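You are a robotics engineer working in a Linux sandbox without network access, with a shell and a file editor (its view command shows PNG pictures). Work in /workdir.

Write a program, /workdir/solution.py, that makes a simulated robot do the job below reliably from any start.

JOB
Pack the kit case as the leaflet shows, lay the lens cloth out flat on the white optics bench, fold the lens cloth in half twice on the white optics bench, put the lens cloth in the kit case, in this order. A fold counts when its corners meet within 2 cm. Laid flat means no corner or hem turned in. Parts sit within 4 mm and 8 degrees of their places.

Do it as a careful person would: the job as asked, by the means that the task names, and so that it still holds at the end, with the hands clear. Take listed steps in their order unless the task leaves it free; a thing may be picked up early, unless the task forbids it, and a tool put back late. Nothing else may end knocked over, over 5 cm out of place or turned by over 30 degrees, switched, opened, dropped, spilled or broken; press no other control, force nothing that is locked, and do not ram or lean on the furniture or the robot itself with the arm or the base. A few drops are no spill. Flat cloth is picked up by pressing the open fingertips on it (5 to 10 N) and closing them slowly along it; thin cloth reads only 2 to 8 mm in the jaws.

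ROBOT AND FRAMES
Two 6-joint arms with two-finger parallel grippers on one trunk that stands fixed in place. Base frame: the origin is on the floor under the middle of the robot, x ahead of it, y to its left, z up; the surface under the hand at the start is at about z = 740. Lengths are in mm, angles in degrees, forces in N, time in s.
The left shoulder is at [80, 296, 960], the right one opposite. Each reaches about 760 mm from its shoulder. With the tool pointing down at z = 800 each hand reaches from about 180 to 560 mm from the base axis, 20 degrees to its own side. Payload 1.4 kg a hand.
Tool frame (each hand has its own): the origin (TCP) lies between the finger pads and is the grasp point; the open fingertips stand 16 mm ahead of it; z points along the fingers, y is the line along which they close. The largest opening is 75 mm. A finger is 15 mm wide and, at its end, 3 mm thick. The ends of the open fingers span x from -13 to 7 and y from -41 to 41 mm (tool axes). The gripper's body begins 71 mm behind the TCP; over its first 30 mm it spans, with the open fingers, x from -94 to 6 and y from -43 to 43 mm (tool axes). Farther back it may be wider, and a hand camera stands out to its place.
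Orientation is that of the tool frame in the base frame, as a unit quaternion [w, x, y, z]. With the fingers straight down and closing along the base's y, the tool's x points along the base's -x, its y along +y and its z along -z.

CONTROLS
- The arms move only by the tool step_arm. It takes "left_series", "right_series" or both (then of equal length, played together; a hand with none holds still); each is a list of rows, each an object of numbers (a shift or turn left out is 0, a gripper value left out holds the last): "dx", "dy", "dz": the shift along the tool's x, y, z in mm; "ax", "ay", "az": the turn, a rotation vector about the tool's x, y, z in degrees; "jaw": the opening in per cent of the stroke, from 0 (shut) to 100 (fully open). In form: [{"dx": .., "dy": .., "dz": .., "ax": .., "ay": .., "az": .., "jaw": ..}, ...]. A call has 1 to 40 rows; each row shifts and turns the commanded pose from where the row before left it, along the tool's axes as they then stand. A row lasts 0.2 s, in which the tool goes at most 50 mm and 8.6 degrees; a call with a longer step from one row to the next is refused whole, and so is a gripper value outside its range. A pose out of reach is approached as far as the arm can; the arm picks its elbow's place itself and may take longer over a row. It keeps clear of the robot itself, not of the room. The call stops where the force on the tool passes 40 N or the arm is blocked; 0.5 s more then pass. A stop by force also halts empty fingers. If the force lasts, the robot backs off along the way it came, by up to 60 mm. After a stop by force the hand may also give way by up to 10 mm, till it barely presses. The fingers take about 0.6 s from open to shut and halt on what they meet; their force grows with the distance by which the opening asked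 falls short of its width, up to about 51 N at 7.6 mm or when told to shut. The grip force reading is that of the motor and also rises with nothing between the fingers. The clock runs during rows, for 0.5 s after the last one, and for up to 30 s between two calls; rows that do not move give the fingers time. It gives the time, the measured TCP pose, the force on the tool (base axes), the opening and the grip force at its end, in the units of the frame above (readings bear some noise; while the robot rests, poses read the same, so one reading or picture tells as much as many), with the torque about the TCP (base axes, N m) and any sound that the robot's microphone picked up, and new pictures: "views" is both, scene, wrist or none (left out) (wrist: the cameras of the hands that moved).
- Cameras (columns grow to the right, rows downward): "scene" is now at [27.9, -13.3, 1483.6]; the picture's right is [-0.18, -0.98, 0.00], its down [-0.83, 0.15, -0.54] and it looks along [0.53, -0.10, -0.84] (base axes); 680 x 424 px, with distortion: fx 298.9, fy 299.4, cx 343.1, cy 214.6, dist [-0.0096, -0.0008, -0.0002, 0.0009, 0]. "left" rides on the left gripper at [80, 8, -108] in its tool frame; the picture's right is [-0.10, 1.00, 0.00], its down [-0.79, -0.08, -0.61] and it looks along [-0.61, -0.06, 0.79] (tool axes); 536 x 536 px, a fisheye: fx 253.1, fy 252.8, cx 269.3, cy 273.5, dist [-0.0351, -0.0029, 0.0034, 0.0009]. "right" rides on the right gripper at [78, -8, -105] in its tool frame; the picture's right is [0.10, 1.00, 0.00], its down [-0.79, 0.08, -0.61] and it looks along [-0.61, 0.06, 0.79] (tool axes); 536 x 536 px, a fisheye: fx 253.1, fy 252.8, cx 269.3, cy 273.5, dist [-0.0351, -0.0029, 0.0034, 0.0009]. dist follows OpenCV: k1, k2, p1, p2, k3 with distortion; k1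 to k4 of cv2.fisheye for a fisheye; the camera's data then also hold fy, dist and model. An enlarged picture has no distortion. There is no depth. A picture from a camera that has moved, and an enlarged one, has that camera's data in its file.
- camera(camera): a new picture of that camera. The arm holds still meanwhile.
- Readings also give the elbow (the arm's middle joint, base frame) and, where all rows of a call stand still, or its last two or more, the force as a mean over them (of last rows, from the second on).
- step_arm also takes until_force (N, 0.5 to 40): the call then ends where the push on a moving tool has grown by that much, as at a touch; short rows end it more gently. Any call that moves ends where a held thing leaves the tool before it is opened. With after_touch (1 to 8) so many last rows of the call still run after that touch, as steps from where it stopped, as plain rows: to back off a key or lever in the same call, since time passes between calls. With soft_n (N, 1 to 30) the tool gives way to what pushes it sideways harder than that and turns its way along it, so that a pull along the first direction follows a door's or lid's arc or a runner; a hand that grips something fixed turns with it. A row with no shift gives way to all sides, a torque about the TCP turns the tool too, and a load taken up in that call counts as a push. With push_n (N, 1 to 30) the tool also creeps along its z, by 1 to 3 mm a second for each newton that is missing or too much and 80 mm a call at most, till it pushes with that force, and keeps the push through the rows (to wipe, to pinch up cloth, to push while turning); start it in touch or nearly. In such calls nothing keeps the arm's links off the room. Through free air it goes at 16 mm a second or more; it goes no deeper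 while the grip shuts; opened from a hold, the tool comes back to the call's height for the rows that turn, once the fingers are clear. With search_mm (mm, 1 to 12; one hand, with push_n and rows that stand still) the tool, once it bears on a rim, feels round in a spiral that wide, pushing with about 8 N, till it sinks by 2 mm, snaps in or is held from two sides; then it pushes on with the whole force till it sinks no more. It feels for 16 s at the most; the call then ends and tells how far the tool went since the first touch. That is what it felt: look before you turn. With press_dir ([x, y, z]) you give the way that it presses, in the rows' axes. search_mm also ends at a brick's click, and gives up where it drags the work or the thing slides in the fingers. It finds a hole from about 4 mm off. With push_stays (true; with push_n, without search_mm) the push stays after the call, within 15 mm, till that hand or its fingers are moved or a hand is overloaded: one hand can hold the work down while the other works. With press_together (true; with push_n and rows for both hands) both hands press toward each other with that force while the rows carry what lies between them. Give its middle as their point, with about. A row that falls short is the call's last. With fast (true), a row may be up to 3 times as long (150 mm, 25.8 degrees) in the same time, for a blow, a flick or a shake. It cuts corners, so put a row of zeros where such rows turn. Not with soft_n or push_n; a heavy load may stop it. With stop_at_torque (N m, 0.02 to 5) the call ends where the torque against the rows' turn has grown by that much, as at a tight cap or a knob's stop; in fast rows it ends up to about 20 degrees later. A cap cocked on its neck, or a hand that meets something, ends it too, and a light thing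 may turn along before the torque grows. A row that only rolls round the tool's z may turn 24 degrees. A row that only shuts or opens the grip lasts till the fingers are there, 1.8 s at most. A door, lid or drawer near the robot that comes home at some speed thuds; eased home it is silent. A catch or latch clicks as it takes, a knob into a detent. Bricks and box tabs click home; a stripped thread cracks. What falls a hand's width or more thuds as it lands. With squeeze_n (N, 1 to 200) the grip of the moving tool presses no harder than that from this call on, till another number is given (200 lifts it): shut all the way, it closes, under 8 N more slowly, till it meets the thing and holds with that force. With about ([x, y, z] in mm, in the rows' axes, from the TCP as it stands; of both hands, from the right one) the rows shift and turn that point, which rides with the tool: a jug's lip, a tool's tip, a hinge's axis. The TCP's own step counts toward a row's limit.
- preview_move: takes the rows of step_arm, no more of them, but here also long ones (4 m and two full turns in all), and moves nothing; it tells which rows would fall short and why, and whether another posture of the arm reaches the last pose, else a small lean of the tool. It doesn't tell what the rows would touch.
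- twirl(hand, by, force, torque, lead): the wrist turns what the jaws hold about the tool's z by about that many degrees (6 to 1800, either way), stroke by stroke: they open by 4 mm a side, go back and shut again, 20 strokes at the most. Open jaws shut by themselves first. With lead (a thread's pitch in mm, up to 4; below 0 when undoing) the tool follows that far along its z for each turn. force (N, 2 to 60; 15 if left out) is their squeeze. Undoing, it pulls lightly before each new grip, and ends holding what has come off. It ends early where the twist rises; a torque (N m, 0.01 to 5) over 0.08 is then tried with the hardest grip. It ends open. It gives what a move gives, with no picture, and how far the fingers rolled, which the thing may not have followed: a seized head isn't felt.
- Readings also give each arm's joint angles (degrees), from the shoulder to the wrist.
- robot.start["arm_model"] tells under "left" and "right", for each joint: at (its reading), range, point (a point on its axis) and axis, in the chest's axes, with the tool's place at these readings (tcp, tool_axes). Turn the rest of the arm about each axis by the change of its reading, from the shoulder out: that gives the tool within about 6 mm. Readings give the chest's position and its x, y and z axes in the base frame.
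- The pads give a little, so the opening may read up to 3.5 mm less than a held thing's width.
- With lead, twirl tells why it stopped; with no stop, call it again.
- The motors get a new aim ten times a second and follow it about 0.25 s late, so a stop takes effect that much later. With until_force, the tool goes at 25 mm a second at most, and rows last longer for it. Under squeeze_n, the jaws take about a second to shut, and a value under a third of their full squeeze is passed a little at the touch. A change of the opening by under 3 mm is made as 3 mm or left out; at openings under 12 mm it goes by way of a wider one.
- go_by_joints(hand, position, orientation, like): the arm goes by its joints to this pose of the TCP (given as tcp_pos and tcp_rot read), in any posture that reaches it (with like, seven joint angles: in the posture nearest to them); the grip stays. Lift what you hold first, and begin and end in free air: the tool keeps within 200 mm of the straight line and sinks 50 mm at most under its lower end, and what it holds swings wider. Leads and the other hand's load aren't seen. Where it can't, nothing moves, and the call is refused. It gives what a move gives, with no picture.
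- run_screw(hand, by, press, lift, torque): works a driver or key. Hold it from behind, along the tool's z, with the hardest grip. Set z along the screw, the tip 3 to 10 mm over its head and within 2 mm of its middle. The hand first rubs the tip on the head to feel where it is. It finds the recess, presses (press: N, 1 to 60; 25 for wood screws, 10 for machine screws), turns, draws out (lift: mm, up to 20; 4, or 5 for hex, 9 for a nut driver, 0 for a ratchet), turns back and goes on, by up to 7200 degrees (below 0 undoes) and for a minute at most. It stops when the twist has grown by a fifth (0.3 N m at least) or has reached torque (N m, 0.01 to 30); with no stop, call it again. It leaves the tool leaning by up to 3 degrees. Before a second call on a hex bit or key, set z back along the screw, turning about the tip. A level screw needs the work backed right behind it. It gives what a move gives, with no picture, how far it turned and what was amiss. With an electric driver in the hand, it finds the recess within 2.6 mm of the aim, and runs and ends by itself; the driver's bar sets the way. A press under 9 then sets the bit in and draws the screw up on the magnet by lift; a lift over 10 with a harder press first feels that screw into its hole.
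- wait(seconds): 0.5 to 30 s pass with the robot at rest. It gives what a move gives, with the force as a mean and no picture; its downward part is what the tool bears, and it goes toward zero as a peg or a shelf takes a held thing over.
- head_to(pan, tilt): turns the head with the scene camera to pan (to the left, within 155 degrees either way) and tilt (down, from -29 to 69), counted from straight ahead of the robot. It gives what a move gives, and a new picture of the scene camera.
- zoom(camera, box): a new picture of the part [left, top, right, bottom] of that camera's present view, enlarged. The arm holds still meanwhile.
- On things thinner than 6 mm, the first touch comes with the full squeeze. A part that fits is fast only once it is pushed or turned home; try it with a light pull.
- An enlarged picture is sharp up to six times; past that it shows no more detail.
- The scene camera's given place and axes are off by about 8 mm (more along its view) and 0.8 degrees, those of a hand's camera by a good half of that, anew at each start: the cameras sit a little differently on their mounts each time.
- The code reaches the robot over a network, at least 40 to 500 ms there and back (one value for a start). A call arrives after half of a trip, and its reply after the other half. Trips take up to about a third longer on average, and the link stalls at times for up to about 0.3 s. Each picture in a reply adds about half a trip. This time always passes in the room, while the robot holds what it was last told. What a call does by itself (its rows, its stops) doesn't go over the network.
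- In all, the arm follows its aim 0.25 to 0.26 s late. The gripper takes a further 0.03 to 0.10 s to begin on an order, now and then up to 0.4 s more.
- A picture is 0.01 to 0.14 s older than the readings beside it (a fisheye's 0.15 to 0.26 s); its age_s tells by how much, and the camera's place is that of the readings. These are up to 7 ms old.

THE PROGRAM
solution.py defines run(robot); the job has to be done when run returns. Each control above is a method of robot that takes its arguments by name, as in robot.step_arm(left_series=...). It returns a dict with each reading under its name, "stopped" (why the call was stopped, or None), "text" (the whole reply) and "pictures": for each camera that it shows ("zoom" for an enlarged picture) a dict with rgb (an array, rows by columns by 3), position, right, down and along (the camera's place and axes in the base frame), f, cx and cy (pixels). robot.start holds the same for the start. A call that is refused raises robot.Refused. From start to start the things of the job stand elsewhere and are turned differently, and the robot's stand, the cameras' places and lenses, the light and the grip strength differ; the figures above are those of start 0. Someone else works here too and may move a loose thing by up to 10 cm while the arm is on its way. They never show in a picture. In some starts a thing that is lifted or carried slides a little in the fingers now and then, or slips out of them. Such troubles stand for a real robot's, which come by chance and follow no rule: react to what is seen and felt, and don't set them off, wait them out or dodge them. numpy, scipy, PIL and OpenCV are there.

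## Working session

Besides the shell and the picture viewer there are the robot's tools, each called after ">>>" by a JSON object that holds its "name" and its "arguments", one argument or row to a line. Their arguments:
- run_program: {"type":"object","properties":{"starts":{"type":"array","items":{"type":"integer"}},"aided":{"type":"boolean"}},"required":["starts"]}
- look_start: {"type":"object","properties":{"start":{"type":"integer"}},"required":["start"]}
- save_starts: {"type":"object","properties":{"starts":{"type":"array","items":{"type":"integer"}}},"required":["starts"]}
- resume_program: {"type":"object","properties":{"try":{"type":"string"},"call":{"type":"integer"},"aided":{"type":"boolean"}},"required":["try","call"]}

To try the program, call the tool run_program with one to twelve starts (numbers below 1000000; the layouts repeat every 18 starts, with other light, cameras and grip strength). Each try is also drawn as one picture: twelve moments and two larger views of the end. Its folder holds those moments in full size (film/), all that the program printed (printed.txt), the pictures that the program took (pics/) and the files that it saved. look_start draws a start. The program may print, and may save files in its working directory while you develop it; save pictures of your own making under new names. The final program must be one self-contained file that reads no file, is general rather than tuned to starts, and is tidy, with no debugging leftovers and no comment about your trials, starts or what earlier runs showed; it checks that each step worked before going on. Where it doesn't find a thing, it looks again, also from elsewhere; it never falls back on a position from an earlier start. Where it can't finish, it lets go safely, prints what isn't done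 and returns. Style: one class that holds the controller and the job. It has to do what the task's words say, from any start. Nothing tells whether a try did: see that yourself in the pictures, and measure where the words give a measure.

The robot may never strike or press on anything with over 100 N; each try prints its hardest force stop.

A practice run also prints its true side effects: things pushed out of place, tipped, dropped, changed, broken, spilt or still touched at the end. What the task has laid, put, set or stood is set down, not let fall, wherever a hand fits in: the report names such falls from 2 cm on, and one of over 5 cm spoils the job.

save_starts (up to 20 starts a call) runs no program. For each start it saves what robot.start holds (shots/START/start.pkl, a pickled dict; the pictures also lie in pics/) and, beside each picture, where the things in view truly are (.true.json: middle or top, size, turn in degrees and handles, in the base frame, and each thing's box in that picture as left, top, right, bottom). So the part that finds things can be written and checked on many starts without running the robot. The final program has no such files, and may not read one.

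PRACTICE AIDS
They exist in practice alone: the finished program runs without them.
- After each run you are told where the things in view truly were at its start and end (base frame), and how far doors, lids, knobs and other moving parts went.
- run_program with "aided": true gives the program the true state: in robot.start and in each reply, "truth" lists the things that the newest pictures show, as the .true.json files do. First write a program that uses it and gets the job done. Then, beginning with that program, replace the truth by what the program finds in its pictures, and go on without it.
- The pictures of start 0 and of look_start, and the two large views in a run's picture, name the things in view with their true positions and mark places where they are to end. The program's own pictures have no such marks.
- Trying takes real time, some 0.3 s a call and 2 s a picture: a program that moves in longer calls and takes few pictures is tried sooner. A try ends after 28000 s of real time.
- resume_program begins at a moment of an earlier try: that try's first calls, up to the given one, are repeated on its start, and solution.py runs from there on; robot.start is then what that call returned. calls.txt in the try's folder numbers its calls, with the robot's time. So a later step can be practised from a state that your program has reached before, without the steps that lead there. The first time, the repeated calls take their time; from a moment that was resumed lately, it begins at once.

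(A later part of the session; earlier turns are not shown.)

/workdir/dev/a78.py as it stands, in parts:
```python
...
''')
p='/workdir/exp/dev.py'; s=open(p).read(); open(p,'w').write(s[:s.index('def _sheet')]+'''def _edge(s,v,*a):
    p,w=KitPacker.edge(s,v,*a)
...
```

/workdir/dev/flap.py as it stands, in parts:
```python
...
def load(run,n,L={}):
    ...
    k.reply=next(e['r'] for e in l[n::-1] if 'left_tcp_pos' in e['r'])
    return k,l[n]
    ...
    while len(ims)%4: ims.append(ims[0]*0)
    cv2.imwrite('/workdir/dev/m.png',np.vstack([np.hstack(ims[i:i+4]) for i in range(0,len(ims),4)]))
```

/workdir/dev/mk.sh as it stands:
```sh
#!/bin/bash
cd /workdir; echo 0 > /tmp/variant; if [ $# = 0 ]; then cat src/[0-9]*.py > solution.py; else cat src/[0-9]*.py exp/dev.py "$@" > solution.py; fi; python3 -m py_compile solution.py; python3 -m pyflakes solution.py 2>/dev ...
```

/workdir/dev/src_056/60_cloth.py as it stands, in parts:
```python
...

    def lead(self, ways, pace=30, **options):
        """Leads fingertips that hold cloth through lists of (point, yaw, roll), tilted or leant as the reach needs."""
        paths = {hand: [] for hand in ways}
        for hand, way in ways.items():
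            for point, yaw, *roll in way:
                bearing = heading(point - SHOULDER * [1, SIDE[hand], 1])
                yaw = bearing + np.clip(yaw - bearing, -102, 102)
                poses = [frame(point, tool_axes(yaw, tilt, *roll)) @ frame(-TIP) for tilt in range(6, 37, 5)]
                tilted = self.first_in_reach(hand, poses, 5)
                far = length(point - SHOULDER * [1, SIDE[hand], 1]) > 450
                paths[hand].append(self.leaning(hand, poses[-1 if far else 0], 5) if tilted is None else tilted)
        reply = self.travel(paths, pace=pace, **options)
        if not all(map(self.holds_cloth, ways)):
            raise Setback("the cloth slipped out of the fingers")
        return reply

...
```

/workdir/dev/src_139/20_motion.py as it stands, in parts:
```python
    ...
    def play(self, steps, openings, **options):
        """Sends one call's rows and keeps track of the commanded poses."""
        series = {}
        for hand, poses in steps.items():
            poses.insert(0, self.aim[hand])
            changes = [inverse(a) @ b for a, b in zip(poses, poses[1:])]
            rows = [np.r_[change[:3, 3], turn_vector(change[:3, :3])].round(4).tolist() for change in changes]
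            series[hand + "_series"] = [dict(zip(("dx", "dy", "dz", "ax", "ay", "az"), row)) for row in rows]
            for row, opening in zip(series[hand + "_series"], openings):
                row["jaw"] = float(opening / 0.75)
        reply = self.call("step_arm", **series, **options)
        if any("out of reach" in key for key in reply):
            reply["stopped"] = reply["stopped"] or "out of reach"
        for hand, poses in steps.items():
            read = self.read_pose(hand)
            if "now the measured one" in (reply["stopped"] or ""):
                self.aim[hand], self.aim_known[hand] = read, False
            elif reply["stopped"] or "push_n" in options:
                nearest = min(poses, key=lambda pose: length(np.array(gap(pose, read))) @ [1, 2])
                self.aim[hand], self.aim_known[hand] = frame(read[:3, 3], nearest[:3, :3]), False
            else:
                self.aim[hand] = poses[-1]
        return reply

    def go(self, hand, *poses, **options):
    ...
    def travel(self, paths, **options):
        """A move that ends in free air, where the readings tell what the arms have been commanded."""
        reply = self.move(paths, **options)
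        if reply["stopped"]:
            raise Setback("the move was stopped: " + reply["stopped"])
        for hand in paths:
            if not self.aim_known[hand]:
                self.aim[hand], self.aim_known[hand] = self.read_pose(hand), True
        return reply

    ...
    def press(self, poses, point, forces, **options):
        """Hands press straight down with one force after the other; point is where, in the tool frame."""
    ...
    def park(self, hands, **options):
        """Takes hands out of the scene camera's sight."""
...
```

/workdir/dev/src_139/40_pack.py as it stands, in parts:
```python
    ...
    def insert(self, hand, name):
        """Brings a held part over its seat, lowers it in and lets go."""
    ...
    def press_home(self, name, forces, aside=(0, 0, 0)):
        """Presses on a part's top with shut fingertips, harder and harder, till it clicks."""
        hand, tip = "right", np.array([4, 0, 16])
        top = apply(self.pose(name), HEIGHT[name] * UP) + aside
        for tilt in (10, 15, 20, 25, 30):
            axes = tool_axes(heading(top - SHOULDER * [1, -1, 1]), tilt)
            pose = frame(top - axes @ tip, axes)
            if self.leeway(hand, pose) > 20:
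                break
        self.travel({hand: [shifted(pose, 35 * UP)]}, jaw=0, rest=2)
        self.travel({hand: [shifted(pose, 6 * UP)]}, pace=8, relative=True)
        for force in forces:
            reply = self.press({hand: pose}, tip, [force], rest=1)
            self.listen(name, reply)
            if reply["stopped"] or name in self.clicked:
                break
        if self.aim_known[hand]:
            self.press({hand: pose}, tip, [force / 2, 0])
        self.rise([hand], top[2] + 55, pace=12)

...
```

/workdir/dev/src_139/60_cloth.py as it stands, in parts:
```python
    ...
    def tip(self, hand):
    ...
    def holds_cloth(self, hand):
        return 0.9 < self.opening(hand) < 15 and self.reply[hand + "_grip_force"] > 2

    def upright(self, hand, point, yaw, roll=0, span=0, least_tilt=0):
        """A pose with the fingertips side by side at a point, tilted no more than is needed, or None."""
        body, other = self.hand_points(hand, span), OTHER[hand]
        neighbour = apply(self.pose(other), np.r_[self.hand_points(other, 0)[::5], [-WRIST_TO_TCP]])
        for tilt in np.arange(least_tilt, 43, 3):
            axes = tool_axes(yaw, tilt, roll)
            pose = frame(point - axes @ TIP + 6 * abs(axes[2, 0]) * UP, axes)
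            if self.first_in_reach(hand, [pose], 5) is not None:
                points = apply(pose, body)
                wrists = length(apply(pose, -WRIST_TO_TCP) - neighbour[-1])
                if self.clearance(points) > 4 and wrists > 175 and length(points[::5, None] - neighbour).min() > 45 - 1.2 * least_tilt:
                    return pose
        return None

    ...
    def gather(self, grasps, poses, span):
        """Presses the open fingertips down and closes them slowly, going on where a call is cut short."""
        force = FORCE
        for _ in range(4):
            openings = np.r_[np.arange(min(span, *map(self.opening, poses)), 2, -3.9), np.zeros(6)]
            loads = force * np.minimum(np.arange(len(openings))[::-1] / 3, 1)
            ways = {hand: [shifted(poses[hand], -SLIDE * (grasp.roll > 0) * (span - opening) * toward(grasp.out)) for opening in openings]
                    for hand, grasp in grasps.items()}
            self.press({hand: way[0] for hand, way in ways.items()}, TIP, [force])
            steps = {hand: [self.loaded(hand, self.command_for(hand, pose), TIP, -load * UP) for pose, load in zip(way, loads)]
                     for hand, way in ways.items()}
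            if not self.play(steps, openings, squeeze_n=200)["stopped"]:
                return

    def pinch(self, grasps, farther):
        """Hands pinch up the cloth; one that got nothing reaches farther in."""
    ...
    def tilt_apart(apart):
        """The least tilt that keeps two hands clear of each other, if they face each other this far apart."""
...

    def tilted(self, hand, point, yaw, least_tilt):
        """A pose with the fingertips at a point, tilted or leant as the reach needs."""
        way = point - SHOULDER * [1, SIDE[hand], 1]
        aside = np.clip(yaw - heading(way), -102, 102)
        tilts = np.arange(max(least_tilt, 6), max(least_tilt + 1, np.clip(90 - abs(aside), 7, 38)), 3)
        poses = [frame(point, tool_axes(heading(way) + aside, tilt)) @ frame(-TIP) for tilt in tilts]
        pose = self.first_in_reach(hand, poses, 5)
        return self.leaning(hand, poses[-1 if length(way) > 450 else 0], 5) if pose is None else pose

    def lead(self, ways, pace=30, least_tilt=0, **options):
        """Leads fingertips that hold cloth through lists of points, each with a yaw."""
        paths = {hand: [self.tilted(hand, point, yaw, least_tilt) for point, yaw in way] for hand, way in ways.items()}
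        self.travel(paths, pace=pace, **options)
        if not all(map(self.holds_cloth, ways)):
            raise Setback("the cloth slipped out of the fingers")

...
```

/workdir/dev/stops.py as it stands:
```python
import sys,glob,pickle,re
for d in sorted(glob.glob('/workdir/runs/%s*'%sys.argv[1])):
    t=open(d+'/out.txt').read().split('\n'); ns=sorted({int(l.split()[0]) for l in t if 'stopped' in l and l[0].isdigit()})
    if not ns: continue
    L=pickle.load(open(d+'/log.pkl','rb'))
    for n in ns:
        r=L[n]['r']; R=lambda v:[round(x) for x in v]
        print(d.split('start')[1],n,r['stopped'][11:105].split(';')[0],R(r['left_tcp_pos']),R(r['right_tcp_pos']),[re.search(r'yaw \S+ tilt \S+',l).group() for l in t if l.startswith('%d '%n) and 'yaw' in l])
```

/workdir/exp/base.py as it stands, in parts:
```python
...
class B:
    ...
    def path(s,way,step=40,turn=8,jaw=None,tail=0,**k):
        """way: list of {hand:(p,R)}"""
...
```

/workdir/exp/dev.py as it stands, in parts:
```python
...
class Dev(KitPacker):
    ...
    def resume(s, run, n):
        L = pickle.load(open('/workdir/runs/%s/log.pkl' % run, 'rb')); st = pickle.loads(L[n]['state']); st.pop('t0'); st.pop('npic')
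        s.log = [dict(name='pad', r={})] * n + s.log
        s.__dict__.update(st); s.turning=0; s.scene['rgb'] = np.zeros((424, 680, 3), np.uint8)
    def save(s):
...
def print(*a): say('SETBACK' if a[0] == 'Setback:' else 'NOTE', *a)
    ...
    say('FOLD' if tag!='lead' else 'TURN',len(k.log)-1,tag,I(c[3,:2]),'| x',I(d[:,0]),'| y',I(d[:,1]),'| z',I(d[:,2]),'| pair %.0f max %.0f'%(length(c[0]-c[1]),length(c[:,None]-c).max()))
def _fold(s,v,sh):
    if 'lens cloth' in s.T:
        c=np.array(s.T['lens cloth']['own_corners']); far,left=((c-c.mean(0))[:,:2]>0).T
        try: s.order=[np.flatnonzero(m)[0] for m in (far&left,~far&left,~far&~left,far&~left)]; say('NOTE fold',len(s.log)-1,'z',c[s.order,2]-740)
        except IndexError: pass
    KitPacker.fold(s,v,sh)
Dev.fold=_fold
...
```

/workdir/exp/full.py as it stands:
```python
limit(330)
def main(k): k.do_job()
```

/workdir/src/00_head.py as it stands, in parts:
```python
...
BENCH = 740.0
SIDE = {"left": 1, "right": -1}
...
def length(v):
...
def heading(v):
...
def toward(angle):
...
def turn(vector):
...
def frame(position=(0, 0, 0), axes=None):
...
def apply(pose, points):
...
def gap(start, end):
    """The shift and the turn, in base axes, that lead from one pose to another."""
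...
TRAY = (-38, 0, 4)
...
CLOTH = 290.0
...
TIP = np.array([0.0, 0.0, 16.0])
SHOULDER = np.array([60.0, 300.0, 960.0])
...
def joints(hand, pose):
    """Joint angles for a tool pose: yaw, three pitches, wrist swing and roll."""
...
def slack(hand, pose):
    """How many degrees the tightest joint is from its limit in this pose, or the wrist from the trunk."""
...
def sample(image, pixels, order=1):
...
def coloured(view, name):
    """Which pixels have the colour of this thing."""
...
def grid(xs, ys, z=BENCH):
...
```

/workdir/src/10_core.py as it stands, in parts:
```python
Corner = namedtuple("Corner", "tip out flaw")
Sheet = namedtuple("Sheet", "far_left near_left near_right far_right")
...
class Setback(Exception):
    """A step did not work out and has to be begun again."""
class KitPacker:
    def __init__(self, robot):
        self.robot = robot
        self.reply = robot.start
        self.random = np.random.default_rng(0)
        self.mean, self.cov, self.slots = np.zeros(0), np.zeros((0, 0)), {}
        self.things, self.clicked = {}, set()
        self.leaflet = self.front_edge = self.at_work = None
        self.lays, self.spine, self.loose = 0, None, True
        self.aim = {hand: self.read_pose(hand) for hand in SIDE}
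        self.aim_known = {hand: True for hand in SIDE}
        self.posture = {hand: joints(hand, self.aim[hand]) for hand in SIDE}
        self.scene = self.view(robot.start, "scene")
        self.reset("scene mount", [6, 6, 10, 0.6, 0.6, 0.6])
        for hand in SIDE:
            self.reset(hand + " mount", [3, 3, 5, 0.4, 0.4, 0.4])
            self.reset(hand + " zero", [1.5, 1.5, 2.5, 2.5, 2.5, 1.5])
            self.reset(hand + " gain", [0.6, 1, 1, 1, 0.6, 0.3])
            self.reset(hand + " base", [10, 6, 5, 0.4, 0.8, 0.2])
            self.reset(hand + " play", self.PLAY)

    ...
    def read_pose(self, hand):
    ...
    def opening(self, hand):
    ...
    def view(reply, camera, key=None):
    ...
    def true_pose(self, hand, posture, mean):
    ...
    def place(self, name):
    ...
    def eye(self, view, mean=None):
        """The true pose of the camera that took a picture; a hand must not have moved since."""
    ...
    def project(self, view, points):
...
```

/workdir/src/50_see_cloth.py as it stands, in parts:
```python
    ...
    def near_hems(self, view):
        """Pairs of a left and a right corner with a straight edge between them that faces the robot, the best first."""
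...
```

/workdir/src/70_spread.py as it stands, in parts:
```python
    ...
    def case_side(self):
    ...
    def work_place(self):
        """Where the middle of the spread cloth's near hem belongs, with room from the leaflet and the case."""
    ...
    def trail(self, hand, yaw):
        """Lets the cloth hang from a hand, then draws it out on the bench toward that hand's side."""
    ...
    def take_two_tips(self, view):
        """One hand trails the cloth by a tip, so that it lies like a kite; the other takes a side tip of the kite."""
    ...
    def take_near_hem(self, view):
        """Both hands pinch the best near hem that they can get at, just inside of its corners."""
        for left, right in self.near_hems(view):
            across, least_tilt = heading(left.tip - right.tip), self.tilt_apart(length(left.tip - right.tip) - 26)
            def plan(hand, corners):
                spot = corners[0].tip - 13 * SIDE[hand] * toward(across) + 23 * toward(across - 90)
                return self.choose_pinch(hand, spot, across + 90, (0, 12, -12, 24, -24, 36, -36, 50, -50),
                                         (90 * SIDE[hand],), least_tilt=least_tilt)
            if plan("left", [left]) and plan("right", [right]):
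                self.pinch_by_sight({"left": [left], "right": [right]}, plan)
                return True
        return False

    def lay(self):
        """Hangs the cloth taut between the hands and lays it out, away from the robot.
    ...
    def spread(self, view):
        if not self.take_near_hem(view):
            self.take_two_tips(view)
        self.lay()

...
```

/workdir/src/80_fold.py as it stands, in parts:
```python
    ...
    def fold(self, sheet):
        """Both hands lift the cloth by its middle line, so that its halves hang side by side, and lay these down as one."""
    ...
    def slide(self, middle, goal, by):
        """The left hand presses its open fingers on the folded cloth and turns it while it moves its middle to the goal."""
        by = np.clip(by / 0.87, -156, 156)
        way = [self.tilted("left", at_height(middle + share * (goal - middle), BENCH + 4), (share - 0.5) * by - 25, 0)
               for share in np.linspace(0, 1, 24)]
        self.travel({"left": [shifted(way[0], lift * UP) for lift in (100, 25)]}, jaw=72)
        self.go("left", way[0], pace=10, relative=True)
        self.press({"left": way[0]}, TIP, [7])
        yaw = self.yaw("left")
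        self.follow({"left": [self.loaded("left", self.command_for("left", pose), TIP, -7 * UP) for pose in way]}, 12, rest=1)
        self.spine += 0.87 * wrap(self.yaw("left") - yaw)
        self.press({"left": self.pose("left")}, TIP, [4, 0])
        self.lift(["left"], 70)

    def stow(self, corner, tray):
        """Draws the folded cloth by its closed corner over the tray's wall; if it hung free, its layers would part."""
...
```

```bash
cd /workdir && grep -n "aim_known" src/*.py | cut -c1-60 && cat > /tmp/e.py <<'E'
import sys; sys.path.insert(0,'/workdir/dev'); from ed import *
S('self.aim_known = {hand: True for hand in SIDE}','self.traces = {}',
'''        if any("out of reach" in key for key in reply):
            reply["stopped"] = reply["stopped"] or "out of reach"
        for hand, poses in steps.items():
            read = self.read_pose(hand)
            if "now the measured one" in (reply["stopped"] or ""):
                self.aim[hand], self.aim_known[hand] = read, False
            elif reply["stopped"] or "push_n" in options:
                nearest = min(poses, key=lambda pose: length(np.array(gap(pose, read))) @ [1, 2])
                self.aim[hand], self.aim_known[hand] = frame(read[:3, 3], nearest[:3, :3]), False
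            else:
                self.aim[hand] = poses[-1]
        return reply
''','''        short = [hand for hand in steps if any(key.startswith(hand + " hand out of reach") for key in reply)]
        for hand, poses in steps.items():
            self.aim[hand] = poses[-1]
            if reply["stopped"] or hand in short:
                self.aim[hand], self.traces[hand] = self.read_pose(hand), np.zeros((2, 0, 3))
        return dict(reply, stopped=reply["stopped"] or "out of reach" * bool(short))

    def realign(self, hand):
        """After a stop the commanded pose is not known well; it is fitted to the poses read in free air since."""
        marks = 50 * np.r_[np.eye(3), -np.eye(3)]
        aimed, read = (np.r_[earlier[-90:], apply(pose, marks)]
                       for earlier, pose in zip(self.traces[hand], (self.aim[hand], self.read_pose(hand))))
        left, _, right = np.linalg.svd((read - read.mean(0)).T @ (aimed - aimed.mean(0)))
        fix = frame(read.mean(0), left @ right) @ frame(-aimed.mean(0))
        self.aim[hand], self.traces[hand] = fix @ self.aim[hand], (apply(fix, aimed), read)
''',
'''        for hand in paths:
            if not self.aim_known[hand]:
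                self.aim[hand], self.aim_known[hand] = self.read_pose(hand), True
''','''        for hand in set(paths) & set(self.traces):
            self.realign(hand)
''',
'if self.aim_known[hand]:','if not reply["stopped"]:',
'return 0.9 < self.opening(hand) < 15','return 0.25 < self.opening(hand) < 15',
'np.arange(least_tilt, 43, 3)','np.arange(least_tilt, 38, 3)',
'''        tilts = np.arange(max(least_tilt, 6), max(least_tilt + 1, np.clip(90 - abs(aside), 7, 38)), 3)
''','''        tilts = np.arange(6, np.clip(90 - abs(aside), 7, 38) if length(way) > 450 else 38, 3)
''',
'def tilted(self, hand, point, yaw, least_tilt)','def tilted(self, hand, point, yaw)',
'def lead(self, ways, pace=30, least_tilt=0, **options)','def lead(self, ways, pace=30, **options)',
'self.tilted(hand, point, yaw, least_tilt)','self.tilted(hand, point, yaw)',
'(share - 0.5) * by - 25, 0)','(share - 0.5) * by - 25)',
'''            self.press({hand: way[0] for hand, way in ways.items()}, TIP, [force])
''','''            if self.press({hand: way[0] for hand, way in ways.items()}, TIP, [force])["stopped"]:
                raise Setback("a hand was stopped on its way down to the cloth")
''',
'''        for left, right in self.near_hems(view):
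            across, least_tilt = heading(left.tip - right.tip), self.tilt_apart(length(left.tip - right.tip) - 26)
''','''        for left, right in self.near_hems(view):
            across, width = heading(left.tip - right.tip), length(left.tip - right.tip)
''',
'(90 * SIDE[hand],), least_tilt=least_tilt)','(90 * SIDE[hand],), least_tilt=self.tilt_apart(width - 26))',
'''            if plan("left", [left]) and plan("right", [right]):
''','''            promising = len(self.hems) < 4 and width > min(max(self.hems, default=0) + 15, CLOTH - 15)
            if promising and plan("left", [left]) and plan("right", [right]):
                self.hems.append(width)
''',
'''            self.take_two_tips(view)
''','''            self.hems.clear()
            self.take_two_tips(view)
''','self.lays, self.spine, self.loose = 0, None, True','self.lays, self.hems, self.spine, self.loose = 0, [], None, True')
sub('/workdir/exp/dev.py','def _fold(s,v,sh):','def _fold(s,sh):','KitPacker.fold(s,v,sh)','KitPacker.fold(s,sh)')
E
python3 /tmp/e.py; cat > dev/reach.py <<'E'
exec(open('/workdir/dev/flap.py').read().split('def top')[0])
# dry run of cloth moves: reports rows with negative slack
def dry(k):
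    k.traces={}; k.hems=[]; k.P={h:k.pose(h) for h in SIDE}; k.out=[]
    def play(steps,openings,**o):
        for h,ps in steps.items():
            s=[slack(h,p) for p in ps]; k.aim[h]=ps[-1]; k.P[h]=k.true_pose(h,joints(h,ps[-1]),k.mean)
            if min(s)<1: k.out.append('%s %s %.0f %s'%(k.tag,h[0],min(s),ps[np.argmin(s)][:3,3].astype(int)))
        return {'stopped':None}
    k.play=play; po=k.pose; k.pose=lambda n,*a: k.P[n] if n in SIDE else po(n,*a); k.holds_cloth=lambda h:True; k.grip=lambda *a,**o:None
    k.read_pose=lambda h:k.aim[h]
    return k
for s in sys.argv[2:]:
    run='%s_start%s'%(sys.argv[1],s); n=int(re.search(r'CLOTH (\d+)',open('runs/%s/out.txt'%run).read()).group(1)); k,e=load(run,n); dry(k)
    for h in SIDE:
        for yaw in (0,-60,30):
            k.tag='x'; k.park(SIDE); k.lead({h:[(np.array([450,100.,742]),0)]}); k.out=[o for o in k.out if o[0]!='x']; k.tag='trail%d'%yaw; k.trail(h,yaw*SIDE[h])
    k.tag='x'; k.lead({'left':[(np.array([390,250.,742]),-80)],'right':[(np.array([390,-20.,742]),80)]}); k.tag='lay'
    t=k.tip; k.tip=lambda h: t(h)*[1,0,1]+[0,135*SIDE[h],0]; k.lay(); k.tip=t
    w=k.work_place(); sh=Sheet(*[Corner(w+[x,y,0],0,0) for x,y in ((290,145),(0,145),(0,-145),(290,-145))]); k.park(SIDE); k.tag='fold'
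    k.look_at_cloth=lambda *a:None; k.hem=lambda v:(np.array([[0,0,0.],[-40,40,0]]),); k.opening=lambda h:46
    try: k.fold(sh)
    except Setback as x: k.out.append(str(x))
    tray=k.pose('case')@frame(TRAY); goal=np.array([tray[0,3],max(k.case_side()+170,0),BENCH]); k.tag='slide'; k.slide(np.array([k.front_edge+100,w[1]-35,742]),goal,-135)
    k.park(SIDE); k.pinch_by_sight=lambda c,plan:k.pinch({h:plan(h,c[h]) for h in c},0); k.tag='stow'; k.stow(Corner(goal-[0,105,0],-90,0),tray)
    print(s,'edge %.0f'%k.front_edge,w,k.out)
E
python3 dev/reach.py 140 36 37 42 49 52
```

```text
src/10_core.py:21:        self.aim_known = {hand: True for h
src/20_motion.py:94:                self.aim[hand], self.aim
src/20_motion.py:97:                self.aim[hand], self.aim
src/20_motion.py:111:            if not self.aim_known[hand]
src/20_motion.py:112:                self.aim[hand], self.ai
src/40_pack.py:180:        if self.aim_known[hand]:
36 edge 245 [282. 100. 740.] ['x l -0 [256 511 966]', 'lay l -22 [ 214  245 1064]', 'lay l -0 [232 244 968]', 'lay l -5 [245 530 982]', 'lay r -7 [ 259 -508  981]', 'fold l -3 [256 513 975]', 'fold r -5 [ 269 -480  974]', 'fold r 0 [434 -25 818]', 'fold l -6 [221 286 914]', 'fold r -7 [ 259 -508  981]', 'slide l -5 [245 530 982]', 'stow r -4 [ 271 -472  971]']
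37 edge 314 [346. 100. 740.] ['x l -1 [234 507 963]', 'lay l -5 [223 525 979]', 'lay r -4 [ 241 -504  980]', 'fold l -3 [238 509 971]', 'fold r -2 [ 255 -475  973]', 'fold r -4 [ 241 -504  980]', 'slide l -5 [223 525 979]', 'stow r -2 [ 258 -471  971]']
42 edge 249 [282. 100. 740.] ['lay l -21 [ 207  248 1061]', 'lay l 1 [224 247 966]', 'lay l -3 [232 535 980]', 'lay r -4 [ 253 -508  981]', 'fold l -0 [243 518 973]', 'fold r -2 [ 263 -479  974]', 'fold l -10 [213 290 911]', 'fold r -4 [ 253 -508  981]', 'slide l -3 [232 535 980]', 'stow r -2 [ 266 -473  970]']
49 edge 276 [288. 100. 740.] ['x l -4 [241 510 965]', 'lay l -24 [ 227  262 1059]', 'lay l -2 [241 262 963]', 'lay l -8 [231 528 981]', 'lay r -0 [ 248 -513  982]', 'fold l -6 [242 512 974]', 'fold l 1 [229 300 928]', 'fold r -0 [ 248 -513  982]', 'slide l -8 [231 528 981]']
52 edge 302 [314. 100. 740.] ['lay l -0 [245 534 979]', 'lay r -5 [ 238 -515  982]', 'fold r -3 [ 251 -486  974]', 'fold r -5 [ 238 -515  982]', 'slide l -0 [245 534 979]', 'stow r -3 [ 255 -481  972]']
```

```bash
cd /workdir && grep -n "def slack" -B22 -A16 src/00_head.py | cut -d- -f2- | cut -c1-150; grep -n "LIMITS\|^SHOULDER\|^WRIST_TO" src/00_head.py | head -4; grep -n "edge - 35\|y = max" dev/src_056/70_spread.py dev/src_080/70_spread.py | cut -c1-170; grep -h -E "^[0-9]+ .* l \[ *2[0-3][0-9]\.. +2[0-9][0-9]" runs/065_start{0,2,5}/out.txt | head -4 | cut -c1-100
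```

```text
    lift = np.arctan2(reach, rise) - np.arctan2(fore * np.sin(elbow), upper + fore * np.cos(elbow))
    unrolled = np.cos(last) * out - np.sin(last) * UP
    roll = np.arctan2(-unrolled @ pose[:3, 1], unrolled @ x)
    return np.array([yaw, lift, elbow, last - lift - elbow, np.arcsin(np.clip(z @ across, -1, 1)), roll])


def chain(hand, q):
    """The tool pose for these joint angles, and a point and the axis of each joint."""
    out = np.array([np.cos(q[0]), np.sin(q[0]), 0])
    across = np.array([-out[1], out[0], 0])
    points = [SHOULDER * [1, SIDE[hand], 1]]
    points.append(points[0] + 20 * out)
    for pitch, link in zip(np.cumsum(q[1:4]), LINKS):
        along = np.sin(pitch) * out + np.cos(pitch) * UP
        points.append(points[-1] + link * along)
    x = np.cos(pitch) * out - np.sin(pitch) * UP
    y, z = np.cos(q[4]) * across - np.sin(q[4]) * along, np.cos(q[4]) * along + np.sin(q[4]) * across
    axes = np.array([np.cos(q[5]) * x + np.sin(q[5]) * y, np.cos(q[5]) * y - np.sin(q[5]) * x, z]).T
    pose = frame(points[-1] + axes @ WRIST_TO_TCP, axes)
    return pose, np.array(points + points[-1:]), np.array([UP, across, across, across, -x, z])


211:def slack(hand, pose):
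    """How many degrees the tightest joint is from its limit in this pose, or the wrist from the trunk."""
    q = np.degrees(joints(hand, pose))
    off_trunk = max(apply(pose, -WRIST_TO_TCP)[0] - 238, pose[2, 3] - 940) / 2
    return min(q[2] - 18, 152 - q[2], q[1] + 60, 86 - abs(q[3]), 80 - abs(q[4]), 115 - abs(q[5]), off_trunk)


def to_pixels(view, points):
    """Projects points that are given in the camera's own frame."""
    x, y, z = np.moveaxis(points, -1, 0)
    k = view.get("dist", (0, 0, 0, 0))
    radius = np.hypot(x, y) + 1e-9
    if view.get("model") == "fisheye":
        t = np.minimum(np.arctan2(radius, z), 1.6)
        scale = t * (1 + k[0] * t ** 2 + k[1] * t ** 4 + k[2] * t ** 6 + k[3] * t ** 8) / radius
    else:
        t = np.minimum(radius / np.maximum(z, 1e-3), 2.0)
171:SHOULDER = np.array([60.0, 300.0, 960.0])
173:WRIST_TO_TCP = np.array([44.5, 0.0, 166.2])
dev/src_080/70_spread.py:9:        y = max(self.case_side() + CLOTH / 2 + 45, 100)
dev/src_080/70_spread.py:87:        self.lead(both((max(edge - 35, 190), 305, 80), (max(edge - 35, 190), 215, 80)), pace=22)
122 t267/387 l [206.5 223.2 972. ] yaw -0 tilt 21 F [0 0 0] op 3.7    
150 t332/497 l [205.6 258.  969.5] yaw -0 tilt 21 F [2 0 0] op 3.1    
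175 t392/616 l [210.9 225.  971.2] yaw -79 tilt 20 F [ 0 -2 -2] op 2.7    
205 t464/749 l [212.9 207.9 974.1] yaw -0 tilt 17 F [0 0 1] op 3.4    
```

```bash
cd /workdir && cat > /tmp/e.py <<'E'
import sys; sys.path.insert(0,'/workdir/dev'); from ed import *
S('''        way = tip - SHOULDER * [1, SIDE[hand], 1]
        across = toward(90 if tip[0] < 260 and length(way[:2]) < 420 else heading(way) - 90)
        leant = (frame(tip, turn(lean * across) @ pose[:3, :3]) @ frame(-TIP) for lean in range(0, 91, 3))
''','''        hinges = toward(heading(tip - SHOULDER * [1, SIDE[hand], 1]) - 90), toward(90)
        leant = (frame(tip, turn(lean * hinge) @ pose[:3, :3]) @ frame(-TIP) for lean in range(0, 91, 3) for hinge in hinges)
''')
E
python3 /tmp/e.py; sed -i 's/if min(s)<1:/if min(s)<1 and abs(ps[np.argmin(s)][1,3])<460:/' dev/reach.py; python3 dev/reach.py 140 36 37 38 42 49 52;  python3 dev/reach.py 065 13; grep -n "def find_front_edge" -A14 src/30_find.py
```

```text
36 edge 245 [282. 100. 740.] ['fold r 0 [434 -25 818]', 'fold l -6 [221 286 914]']
37 edge 314 [346. 100. 740.] ['fold r 1 [474 -12 812]']
38 edge 237 [282. 100. 740.] ['fold l 0 [223 268 929]', 'fold r 0 [223  -4 934]']
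42 edge 249 [282. 100. 740.] ['lay l 1 [ 197  250 1062]', 'fold l -10 [213 290 911]']
49 edge 276 [288. 100. 740.] ['lay l 1 [ 222  264 1047]', 'fold l 1 [229 300 928]']
52 edge 302 [314. 100. 740.] []
13 edge 226 [272. 100. 740.] ['lay l -26 [ 185  241 1064]', 'lay l 1 [259 242 941]', 'fold l -13 [189 279 913]', 'fold r -12 [177  13 897]']
25:    def find_front_edge(self):
26-        """Walks from the case toward the robot till the bench's white ends."""
27-        case = self.place("case")
28-        view = self.close_up(box((150, case[0]), (case[1] + 150, case[1] + 600), (BENCH,)))
29-        xs = np.arange(case[0], 150, -1.0)
30-        pixels = self.project(view, grid(xs, case[1] + np.arange(150, 600, 5)))
31-        pixels = pixels[:, ~sample(coloured(view, "cloth"), pixels, 0).any(0)]
32-        profile = np.percentile(sample(view["rgb"].min(2), pixels), 70, axis=1)
33-        return xs[np.argmax(np.r_[profile[:-1] < 0.8 * np.median(profile[:80]), True])]
34-
35-    def spot(self, name):
36-        """Places on the bench where the scene picture shows something like this part, the likeliest first."""
37-        points = grid(np.arange(190, 860, 3), np.arange(-720, 720, 3), BENCH + 0.6 * HEIGHT[name])
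38-        pixels = self.project(self.scene, points)
39-        like, blue, dark = (sample(coloured(self.scene, key), pixels, 0) for key in (name, "camera", "lens"))
```

```bash
cd /workdir && python3 - <<'E'
exec(open('/workdir/dev/flap.py').read().split('def top')[0])
ims=[]
for run in ['140_start49','065_start13','140_start37','140_start38']:
    k,e=load(run,1); L=load.__defaults__[0][run]
    n=next(i for i,e in enumerate(L) if pickle.loads(e['state'])['front_edge'] is not None); k,e=load(run,n); view=k.view(e['r'],'scene','zoom'); case=k.place('case')
    xs = np.arange(case[0], 150, -1.0); pixels = k.project(view, grid(xs, case[1] + np.arange(150, 600, 5))); pixels = pixels[:, ~sample(coloured(view, "cloth"), pixels, 0).any(0)]
    profile = np.percentile(sample(view["rgb"].min(2), pixels), 70, axis=1)
    print(run,k.front_edge,'case',case,k.T['kit case']['centre'],pixels.shape,profile[::8].astype(int)); ims.append(cv2.resize(view['rgb'][...,::-1],(400,250)))
cv2.imwrite('dev/m.png',np.hstack(ims))
E
```

```text
140_start49 275.79777874059204 case [ 399. -431.  740.] [398.0, -405.0, 757.0] (249, 59, 2) [155 155 155 156 156 157 157 157 157 158 156 153 150 145 136 128 125 123
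 117 112 108 107 105 103  97 130  42  42  43  43  44  45]
065_start13 225.71069672132057 case [ 405. -400.  740.] [398.0, -405.0, 757.0] (255, 62, 2) [146 148 148 148 147 148 148 150 150 151 152 150 149 145 143 139 135 134
 133 129 126 123 121 111 103  50 133  41  40  42  42  42]
140_start37 314.4908354733498 case [ 508. -375.  740.] [498.0, -355.0, 757.0] (359, 82, 2) [171 170 170 171 170 170 172 170 170 172 172 172 173 173 174 175 175 175
 176 176 175 176 175 175 179  57 127 132 137 142 146 149 151 152 152 140
 150 150 151  52  53  53  55  55  55]
140_start38 236.67696773351577 case [ 435. -399.  740.] [448.0, -405.0, 757.0] (285, 73, 2) [193 195 196 196 195 197 198 200 202 202 204 204 203 204 205 205 205 205
 204 201 198 193 186 183 180  70 166 171 172 174 175 175 142  58  58  59]
```

View /workdir/dev/m.png

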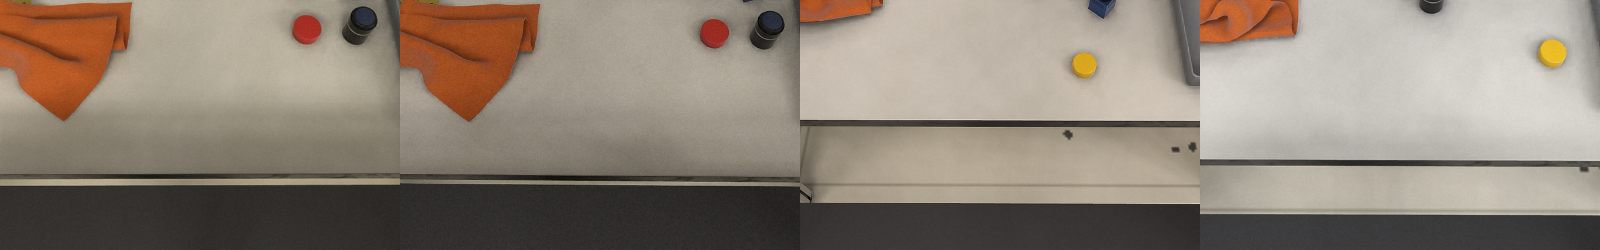

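```bash
cd /workdir && cat > /tmp/e.py <<'E'
import sys; sys.path.insert(0,'/workdir/dev'); from ed import *
S('return xs[np.argmax(np.r_[profile[:-1] < 0.8 * np.median(profile[:80]), True])]','return xs[5 + np.argmax(np.r_[profile[5:-1] < 0.8 * profile[:-6], True])]')
sub('/workdir/exp/dev.py',"s.__dict__.update(st); s.turning=0;","s.__dict__.update(st); s.turning=0; s.front_edge=globals().get('EDGE',s.front_edge);")
E
python3 /tmp/e.py; printf 'limit(290)\ndef main(k): k.do_job()\n' > exp/full.py; dev/mk.sh exp/full.py
```

```text
(no output)
```

>>> {"name": "run_program", "arguments": {
  "starts": [36,37,38,39,43,45,46,49,52],
  "aided": true
}}

```text
start 36: the program ran to its end; ended at 543 s after 229 calls; force stops 0; side effects: none; picture: runs/141_start36/film.png
truly, at the start (base frame, mm): vision camera middle [560.0, 79.0, 765.0], turned -160.0 degrees; camera lens middle [351.0, 141.0, 765.0], turned 131.0 degrees; dust cap middle [464.0, 131.0, 748.0], turned 33.0 degrees; lens cap middle [443.0, -41.0, 748.0], turned -111.0 degrees; lens cloth middle [498.0, 399.0, 759.0], its own corners [[455.0, 454.0, 741.0], [518.0, 403.0, 741.0], [588.0, 308.0, 741.0], [580.0, 405.0, 742.0]], 20% lying open; white optics bench top [555.0, 120.0, 740.0], turned -90.0 degrees; kit case top [410.0, -205.0, 744.0], turned -90.0 degrees; kit case middle [448.0, -205.0, 757.0], turned -90.0 degrees
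truly, at the end (base frame, mm): vision camera middle [556.0, -151.0, 769.0], turned -180.0 degrees; camera lens middle [556.0, -259.0, 769.0], turned 70.0 degrees; dust cap middle [556.0, -151.0, 798.0], turned 4.0 degrees; lens cap middle [556.0, -259.0, 796.0], turned -174.0 degrees; lens cloth middle [390.0, -214.0, 749.0], its own corners [[448.0, -130.0, 747.0], [461.0, -141.0, 750.0], [444.0, -141.0, 745.0], [446.0, -141.0, 747.0]], 27% lying open; white optics bench top [555.0, 120.0, 740.0], turned -90.0 degrees; kit case top [410.0, -205.0, 744.0], turned -90.0 degrees

start 37: the program ran to its end; ended at 674 s after 290 calls; force stops 0; side effects: none; picture: runs/141_start37/film.png
truly, at the start (base frame, mm): vision camera middle [482.0, -136.0, 765.0], turned 140.0 degrees; camera lens middle [545.0, -20.0, 765.0], turned -37.0 degrees; dust cap middle [380.0, -102.0, 748.0], turned 70.0 degrees; lens cap middle [686.0, -204.0, 748.0], turned 78.0 degrees; lens cloth middle [482.0, 329.0, 760.0], its own corners [[452.0, 390.0, 741.0], [506.0, 338.0, 747.0], [555.0, 216.0, 741.0], [546.0, 269.0, 744.0]], 21% lying open; white optics bench top [605.0, -30.0, 740.0], turned -90.0 degrees; kit case top [460.0, -355.0, 744.0], turned -90.0 degrees; kit case middle [498.0, -355.0, 757.0], turned -90.0 degrees; leaflet middle [737.0, 77.0, 873.0], turned -85.0 degrees
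truly, at the end (base frame, mm): vision camera middle [606.0, -302.0, 769.0], turned 90.0 degrees; camera lens middle [606.0, -408.0, 769.0], turned -83.0 degrees; dust cap middle [606.0, -302.0, 798.0], turned 39.0 degrees; lens cap middle [606.0, -408.0, 796.0], turned 61.0 degrees; lens cloth middle [461.0, 40.0, 744.0], its own corners [[497.0, 128.0, 755.0], [507.0, 118.0, 757.0], [478.0, 137.0, 741.0], [474.0, 135.0, 743.0]], 28% lying open; white optics bench top [605.0, -30.0, 740.0], turned -90.0 degrees; kit case top [460.0, -355.0, 744.0], turned -90.0 degrees; leaflet middle [737.0, 77.0, 873.0], turned -85.0 degrees; kit case middle [498.0, -355.0, 757.0], turned -90.0 degrees

start 38: the program ran to its end; ended at 653 s after 290 calls; force stops 0; side effects: lens cloth is still touched; picture: runs/141_start38/film.png
truly, at the start (base frame, mm): vision camera middle [576.0, -184.0, 765.0], turned -124.0 degrees; camera lens middle [466.0, -75.0, 765.0], turned 121.0 degrees; dust cap middle [387.0, -229.0, 748.0], turned 40.0 degrees; lens cap middle [566.0, -73.0, 748.0], turned -89.0 degrees; lens cloth middle [431.0, 240.0, 763.0], its own corners [[408.0, 292.0, 741.0], [462.0, 242.0, 741.0], [488.0, 109.0, 741.0], [409.0, 245.0, 786.0]], 20% lying open; white optics bench top [555.0, -80.0, 740.0], turned -90.0 degrees; kit case top [410.0, -405.0, 744.0], turned -90.0 degrees; kit case middle [448.0, -405.0, 757.0], turned -90.0 degrees; leaflet middle [758.0, -183.0, 873.0], turned -89.0 degrees
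truly, at the end (base frame, mm): camera lens middle [556.0, -459.0, 769.0], turned 76.0 degrees; lens cap middle [556.0, -459.0, 796.0], turned -136.0 degrees; lens cloth middle [427.0, 94.0, 758.0], its own corners [[536.0, 241.0, 744.0], [537.0, -47.0, 741.0], [314.0, -54.0, 742.0], [323.0, 243.0, 741.0]], 75% lying open; white optics bench top [555.0, -80.0, 740.0], turned -90.0 degrees; leaflet middle [758.0, -183.0, 873.0], turned -89.0 degrees; kit case middle [448.0, -405.0, 757.0], turned -90.0 degrees

start 39: the program ran to its end; ended at 721 s after 290 calls; force stops 0; side effects: lens cloth is still touched; picture: runs/141_start39/film.png
truly, at the start (base frame, mm): vision camera middle [490.0, -162.0, 765.0], turned -165.0 degrees; camera lens middle [558.0, -208.0, 765.0], turned -121.0 degrees; dust cap middle [407.0, -228.0, 748.0], turned -48.0 degrees; lens cap middle [318.0, -38.0, 748.0], turned -152.0 degrees; lens cloth middle [425.0, 165.0, 761.0], its own corners [[428.0, 253.0, 741.0], [430.0, 167.0, 741.0], [432.0, 23.0, 741.0], [465.0, 186.0, 772.0]], 20% lying open; white optics bench top [555.0, -80.0, 740.0], turned -90.0 degrees; kit case top [410.0, -405.0, 744.0], turned -90.0 degrees; kit case middle [448.0, -405.0, 757.0], turned -90.0 degrees; leaflet middle [721.0, -88.0, 873.0], turned -94.0 degrees
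truly, at the end (base frame, mm): vision camera middle [556.0, -352.0, 769.0], turned 180.0 degrees; camera lens middle [556.0, -459.0, 769.0], turned -150.0 degrees; dust cap middle [556.0, -352.0, 798.0], turned -62.0 degrees; lens cap middle [556.0, -459.0, 796.0], turned 149.0 degrees; lens cloth middle [319.0, 107.0, 998.0], its own corners [[360.0, 155.0, 853.0], [348.0, 190.0, 1026.0], [377.0, 25.0, 974.0], [331.0, -27.0, 1068.0]], 30% lying open; white optics bench top [555.0, -80.0, 740.0], turned -90.0 degrees; kit case top [410.0, -405.0, 744.0], turned -90.0 degrees

start 43: the program ran to its end; ended at 617 s after 290 calls; force stops 0; side effects: none; picture: runs/141_start43/film.png
truly, at the start (base frame, mm): vision camera middle [530.0, -49.0, 765.0], turned -51.0 degrees; camera lens middle [507.0, 56.0, 765.0], turned 70.0 degrees; dust cap middle [471.0, -36.0, 748.0], turned 99.0 degrees; lens cap middle [395.0, -24.0, 748.0], turned -153.0 degrees; lens cloth middle [546.0, 426.0, 757.0], its own corners [[537.0, 491.0, 741.0], [550.0, 400.0, 741.0], [563.0, 292.0, 741.0], [617.0, 371.0, 742.0]], 21% lying open; white optics bench top [605.0, 70.0, 740.0], turned -90.0 degrees; kit case top [460.0, -255.0, 744.0], turned -90.0 degrees; kit case middle [498.0, -255.0, 757.0], turned -90.0 degrees
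truly, at the end (base frame, mm): vision camera middle [606.0, -201.0, 769.0], turned -90.0 degrees; dust cap middle [606.0, -201.0, 798.0], turned 83.0 degrees; lens cloth middle [470.0, 109.0, 742.0], its own corners [[326.0, 262.0, 741.0], [620.0, 248.0, 746.0], [612.0, -41.0, 741.0], [320.0, -33.0, 746.0]], 100% lying open; white optics bench top [605.0, 70.0, 740.0], turned -90.0 degrees; kit case top [460.0, -255.0, 744.0], turned -90.0 degrees; kit case middle [498.0, -255.0, 757.0], turned -90.0 degrees; leaflet middle [796.0, 112.0, 873.0], turned -93.0 degrees

start 45: the program ran to its end; ended at 468 s after 224 calls; force stops 0; side effects: none; picture: runs/141_start45/film.png
truly, at the start (base frame, mm): vision camera middle [506.0, -152.0, 765.0], turned -113.0 degrees; camera lens middle [562.0, -63.0, 765.0], turned -42.0 degrees; dust cap middle [381.0, -68.0, 748.0], turned 40.0 degrees; lens cap middle [483.0, 11.0, 748.0], turned 77.0 degrees; lens cloth middle [430.0, 273.0, 758.0], its own corners [[401.0, 336.0, 741.0], [459.0, 271.0, 741.0], [494.0, 141.0, 741.0], [393.0, 274.0, 777.0]], 22% lying open; white optics bench top [555.0, 20.0, 740.0], turned -90.0 degrees; kit case top [410.0, -305.0, 744.0], turned -90.0 degrees; kit case middle [448.0, -305.0, 757.0], turned -90.0 degrees; leaflet middle [725.0, 111.0, 873.0], turned -89.0 degrees
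truly, at the end (base frame, mm): vision camera middle [556.0, -251.0, 769.0], turned -179.0 degrees; camera lens middle [556.0, -359.0, 769.0], turned -72.0 degrees; dust cap middle [556.0, -251.0, 798.0], turned -4.0 degrees; lens cap middle [556.0, -359.0, 796.0], turned 32.0 degrees; lens cloth middle [408.0, -320.0, 748.0], its own corners [[480.0, -257.0, 745.0], [485.0, -255.0, 750.0], [480.0, -251.0, 748.0], [477.0, -257.0, 747.0]], 26% lying open; white optics bench top [555.0, 20.0, 740.0], turned -90.0 degrees; kit case top [410.0, -305.0, 744.0], turned -90.0 degrees; kit case middle [448.0, -305.0, 757.0], turned -90.0 degrees

start 46: the program ran to its end; ended at 563 s after 250 calls; force stops 0; side effects: none; picture: runs/141_start46/film.png
truly, at the start (base frame, mm): vision camera middle [395.0, 115.0, 765.0], turned 153.0 degrees; camera lens middle [563.0, 64.0, 765.0], turned 145.0 degrees; dust cap middle [386.0, -39.0, 748.0], turned 63.0 degrees; lens cap middle [534.0, 147.0, 748.0], turned 178.0 degrees; lens cloth middle [489.0, 441.0, 756.0], its own corners [[441.0, 500.0, 741.0], [511.0, 438.0, 741.0], [606.0, 343.0, 741.0], [467.0, 455.0, 776.0]], 21% lying open; white optics bench top [555.0, 120.0, 740.0], turned -90.0 degrees; kit case top [410.0, -205.0, 744.0], turned -90.0 degrees; kit case middle [448.0, -205.0, 757.0], turned -90.0 degrees
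truly, at the end (base frame, mm): vision camera middle [556.0, -151.0, 769.0], turned 90.0 degrees; camera lens middle [556.0, -258.0, 769.0], turned 78.0 degrees; dust cap middle [556.0, -151.0, 798.0], turned 32.0 degrees; lens cap middle [556.0, -258.0, 796.0], turned 134.0 degrees; lens cloth middle [403.0, -210.0, 749.0], its own corners [[471.0, -134.0, 748.0], [465.0, -147.0, 749.0], [468.0, -131.0, 748.0], [475.0, -143.0, 746.0]], 26% lying open; white optics bench top [555.0, 120.0, 740.0], turned -90.0 degrees; kit case top [410.0, -205.0, 744.0], turned -90.0 degrees

start 49: the program ran to its end; ended at 736 s after 290 calls; force stops 0; side effects: lens cloth is still touched; picture: runs/141_start49/film.png
truly, at the start (base frame, mm): vision camera middle [451.0, -237.0, 765.0], turned -73.0 degrees; camera lens middle [380.0, -245.0, 765.0], turned -162.0 degrees; dust cap middle [465.0, -158.0, 748.0], turned 168.0 degrees; lens cap middle [382.0, -180.0, 748.0], turned 158.0 degrees; lens cloth middle [371.0, 186.0, 755.0], its own corners [[370.0, 250.0, 741.0], [405.0, 178.0, 741.0], [428.0, 51.0, 741.0], [263.0, 132.0, 741.0]], 29% lying open; white optics bench top [505.0, -80.0, 740.0], turned -90.0 degrees; kit case top [360.0, -405.0, 744.0], turned -90.0 degrees; kit case middle [398.0, -405.0, 757.0], turned -90.0 degrees; leaflet middle [673.0, -49.0, 873.0], turned -85.0 degrees
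truly, at the end (base frame, mm): vision camera middle [505.0, -351.0, 769.0], turned -90.0 degrees; camera lens middle [505.0, -459.0, 769.0], turned -178.0 degrees; dust cap middle [505.0, -351.0, 798.0], turned 137.0 degrees; lens cap middle [505.0, -459.0, 796.0], turned 127.0 degrees; lens cloth middle [397.0, 134.0, 750.0], its own corners [[403.0, 134.0, 741.0], [412.0, 41.0, 745.0], [284.0, 242.0, 741.0], [353.0, 118.0, 758.0]], 38% lying open; white optics bench top [505.0, -80.0, 740.0], turned -90.0 degrees; kit case top [360.0, -405.0, 744.0], turned -90.0 degrees; leaflet middle [673.0, -49.0, 873.0], turned -85.0 degrees; kit case middle [398.0, -405.0, 757.0], turned -90.0 degrees

start 52: the program ran to its end; ended at 641 s after 290 calls; force stops 0; side effects: lens cloth is still touched; picture: runs/141_start52/film.png
truly, at the start (base frame, mm): vision camera middle [501.0, -34.0, 765.0], turned 82.0 degrees; camera lens middle [541.0, 19.0, 765.0], turned -179.0 degrees; dust cap middle [417.0, -28.0, 748.0], turned -109.0 degrees; lens cap middle [355.0, -81.0, 748.0], turned 161.0 degrees; lens cloth middle [556.0, 366.0, 761.0], its own corners [[543.0, 429.0, 741.0], [580.0, 357.0, 741.0], [588.0, 234.0, 741.0], [608.0, 293.0, 762.0]], 20% lying open; white optics bench top [605.0, 70.0, 740.0], turned -90.0 degrees; kit case top [460.0, -255.0, 744.0], turned -90.0 degrees; leaflet middle [706.0, 94.0, 873.0], turned -87.0 degrees; kit case middle [498.0, -255.0, 757.0], turned -90.0 degrees
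truly, at the end (base frame, mm): vision camera middle [606.0, -202.0, 769.0], turned 0.0 degrees; camera lens middle [606.0, -310.0, 769.0], turned 151.0 degrees; dust cap middle [606.0, -202.0, 798.0], turned -124.0 degrees; lens cap middle [606.0, -310.0, 796.0], turned 131.0 degrees; lens cloth middle [388.0, 22.0, 759.0], its own corners [[351.0, 143.0, 741.0], [424.0, 176.0, 745.0], [424.0, -109.0, 745.0], [426.0, -31.0, 741.0]], 36% lying open; white optics bench top [605.0, 70.0, 740.0], turned -90.0 degrees; kit case top [460.0, -255.0, 744.0], turned -90.0 degrees; kit case middle [498.0, -255.0, 757.0], turned -90.0 degrees; leaflet middle [706.0, 94.0, 873.0], turned -87.0 degrees
```

```bash
cd /workdir && python3 dev/sum.py 141; python3 dev/stops.py 141
```

```text
start36 100:20x 110:28 125:47x 135:37 150:57x 167:100F0 183:32 186:27 189:26 195:27(20/20)F2 tig 203:27(18/18)F2 sli 214:28(21/21)F2 sto 229:27(17/18)F2 DONE
start37 [23 camera is not where it was] [59 lens or case is not as expected] 138:21x 148:40 165:60x 181:56x 197:38 202:38 218:84x 235:97F0 251:32 254:28 257:27 263:27(16/40)F2 tig 271:27(14/39)F2 sli 282:28(14/40)x SystemError: enough
start38 114:20x 124:41 139:80x 161:99F0 177:32 180:28 183:25 189:27(21/21)F2 tig 197:26(20/20)F2 sli 208:27(18/18)F2 sto 223:26(14/17)x 233:42 248:59x 265:70x 282:100F0 SystemError: enough
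start39 102:20x 118:31 133:62x 150:99F0 166:32 169:28 172:26 178:27(10/27)F2 tig 186:27(7/26)F2 sli 197:28(7/27)x 207:21(27/100) 221:40x 231:25(60/193) 245:34(11/159)x 255:28(118/250) 273:56x 283:39 SystemError: enough
start43 109:21x 125:33 [126 out of reach] 137:36x 147:34 166:63x 189:98F0 205:33 208:30 211:26 217:27(26/26)x [235 fingers did not get hold of cloth] 240:28(28/28)x 256:31(48/197) 271:56x SystemError: enough
start45 [28 stopped in row 5 (right hand): hel] 121:22x 131:44 146:87x 162:100F0 178:32 181:28 184:26 190:26(14/16)F2 tig 198:27(14/16)F2 sli 209:27(15/17)F2 sto 224:26(7/9)F2 DONE
start46 [40 lens is not where it was] 118:21x 128:39 143:48x 153:36 169:66x 186:100F0 204:32 207:28 210:25 216:26(15/21)F2 tig 224:26(15/19)F2 sli 235:26(15/19)F2 sto 250:26(14/16)F2 DONE
start49 [23 camera is not where it was] 110:28x 120:40 [142 out of reach] 156:34x 167:34 [185 fingers did not get hold of cloth] 198:39x 209:34 [227 fingers did not get hold of cloth] [229 out of reach] 240:42x 250:49 255:47 [266 out of reach] 280:37x SystemError: enough
start52 [24 camera is not where it was] 121:20x 131:42 146:50x 156:26 170:39x 180:46 195:87x 212:100F0 smo 219:100F0 235:31 238:28 241:26 247:27(18/23)F2 tig 255:28(14/21)x 265:30(42/172) 280:49x 290:36 SystemError: enough
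38 287 row 11 (left hand): the held thing left the tool [435, 228, 757] [428, -34, 762] ['yaw -102 tilt 0', 'yaw 77 tilt 0']
45 28 row 5 (right hand): the held thing left the tool [266, 513, 980] [526, -201, 839] ['yaw -11 tilt 21']
46 191 row 11 (right hand): the held thing left the tool [410, 231, 762] [406, -28, 760] ['yaw -100 tilt 1', 'yaw 80 tilt 1']
49 230 row 2 (right hand): the arm was blocked [373, 244, 819] [489, 58, 1037] ['yaw -11 tilt 48']
```

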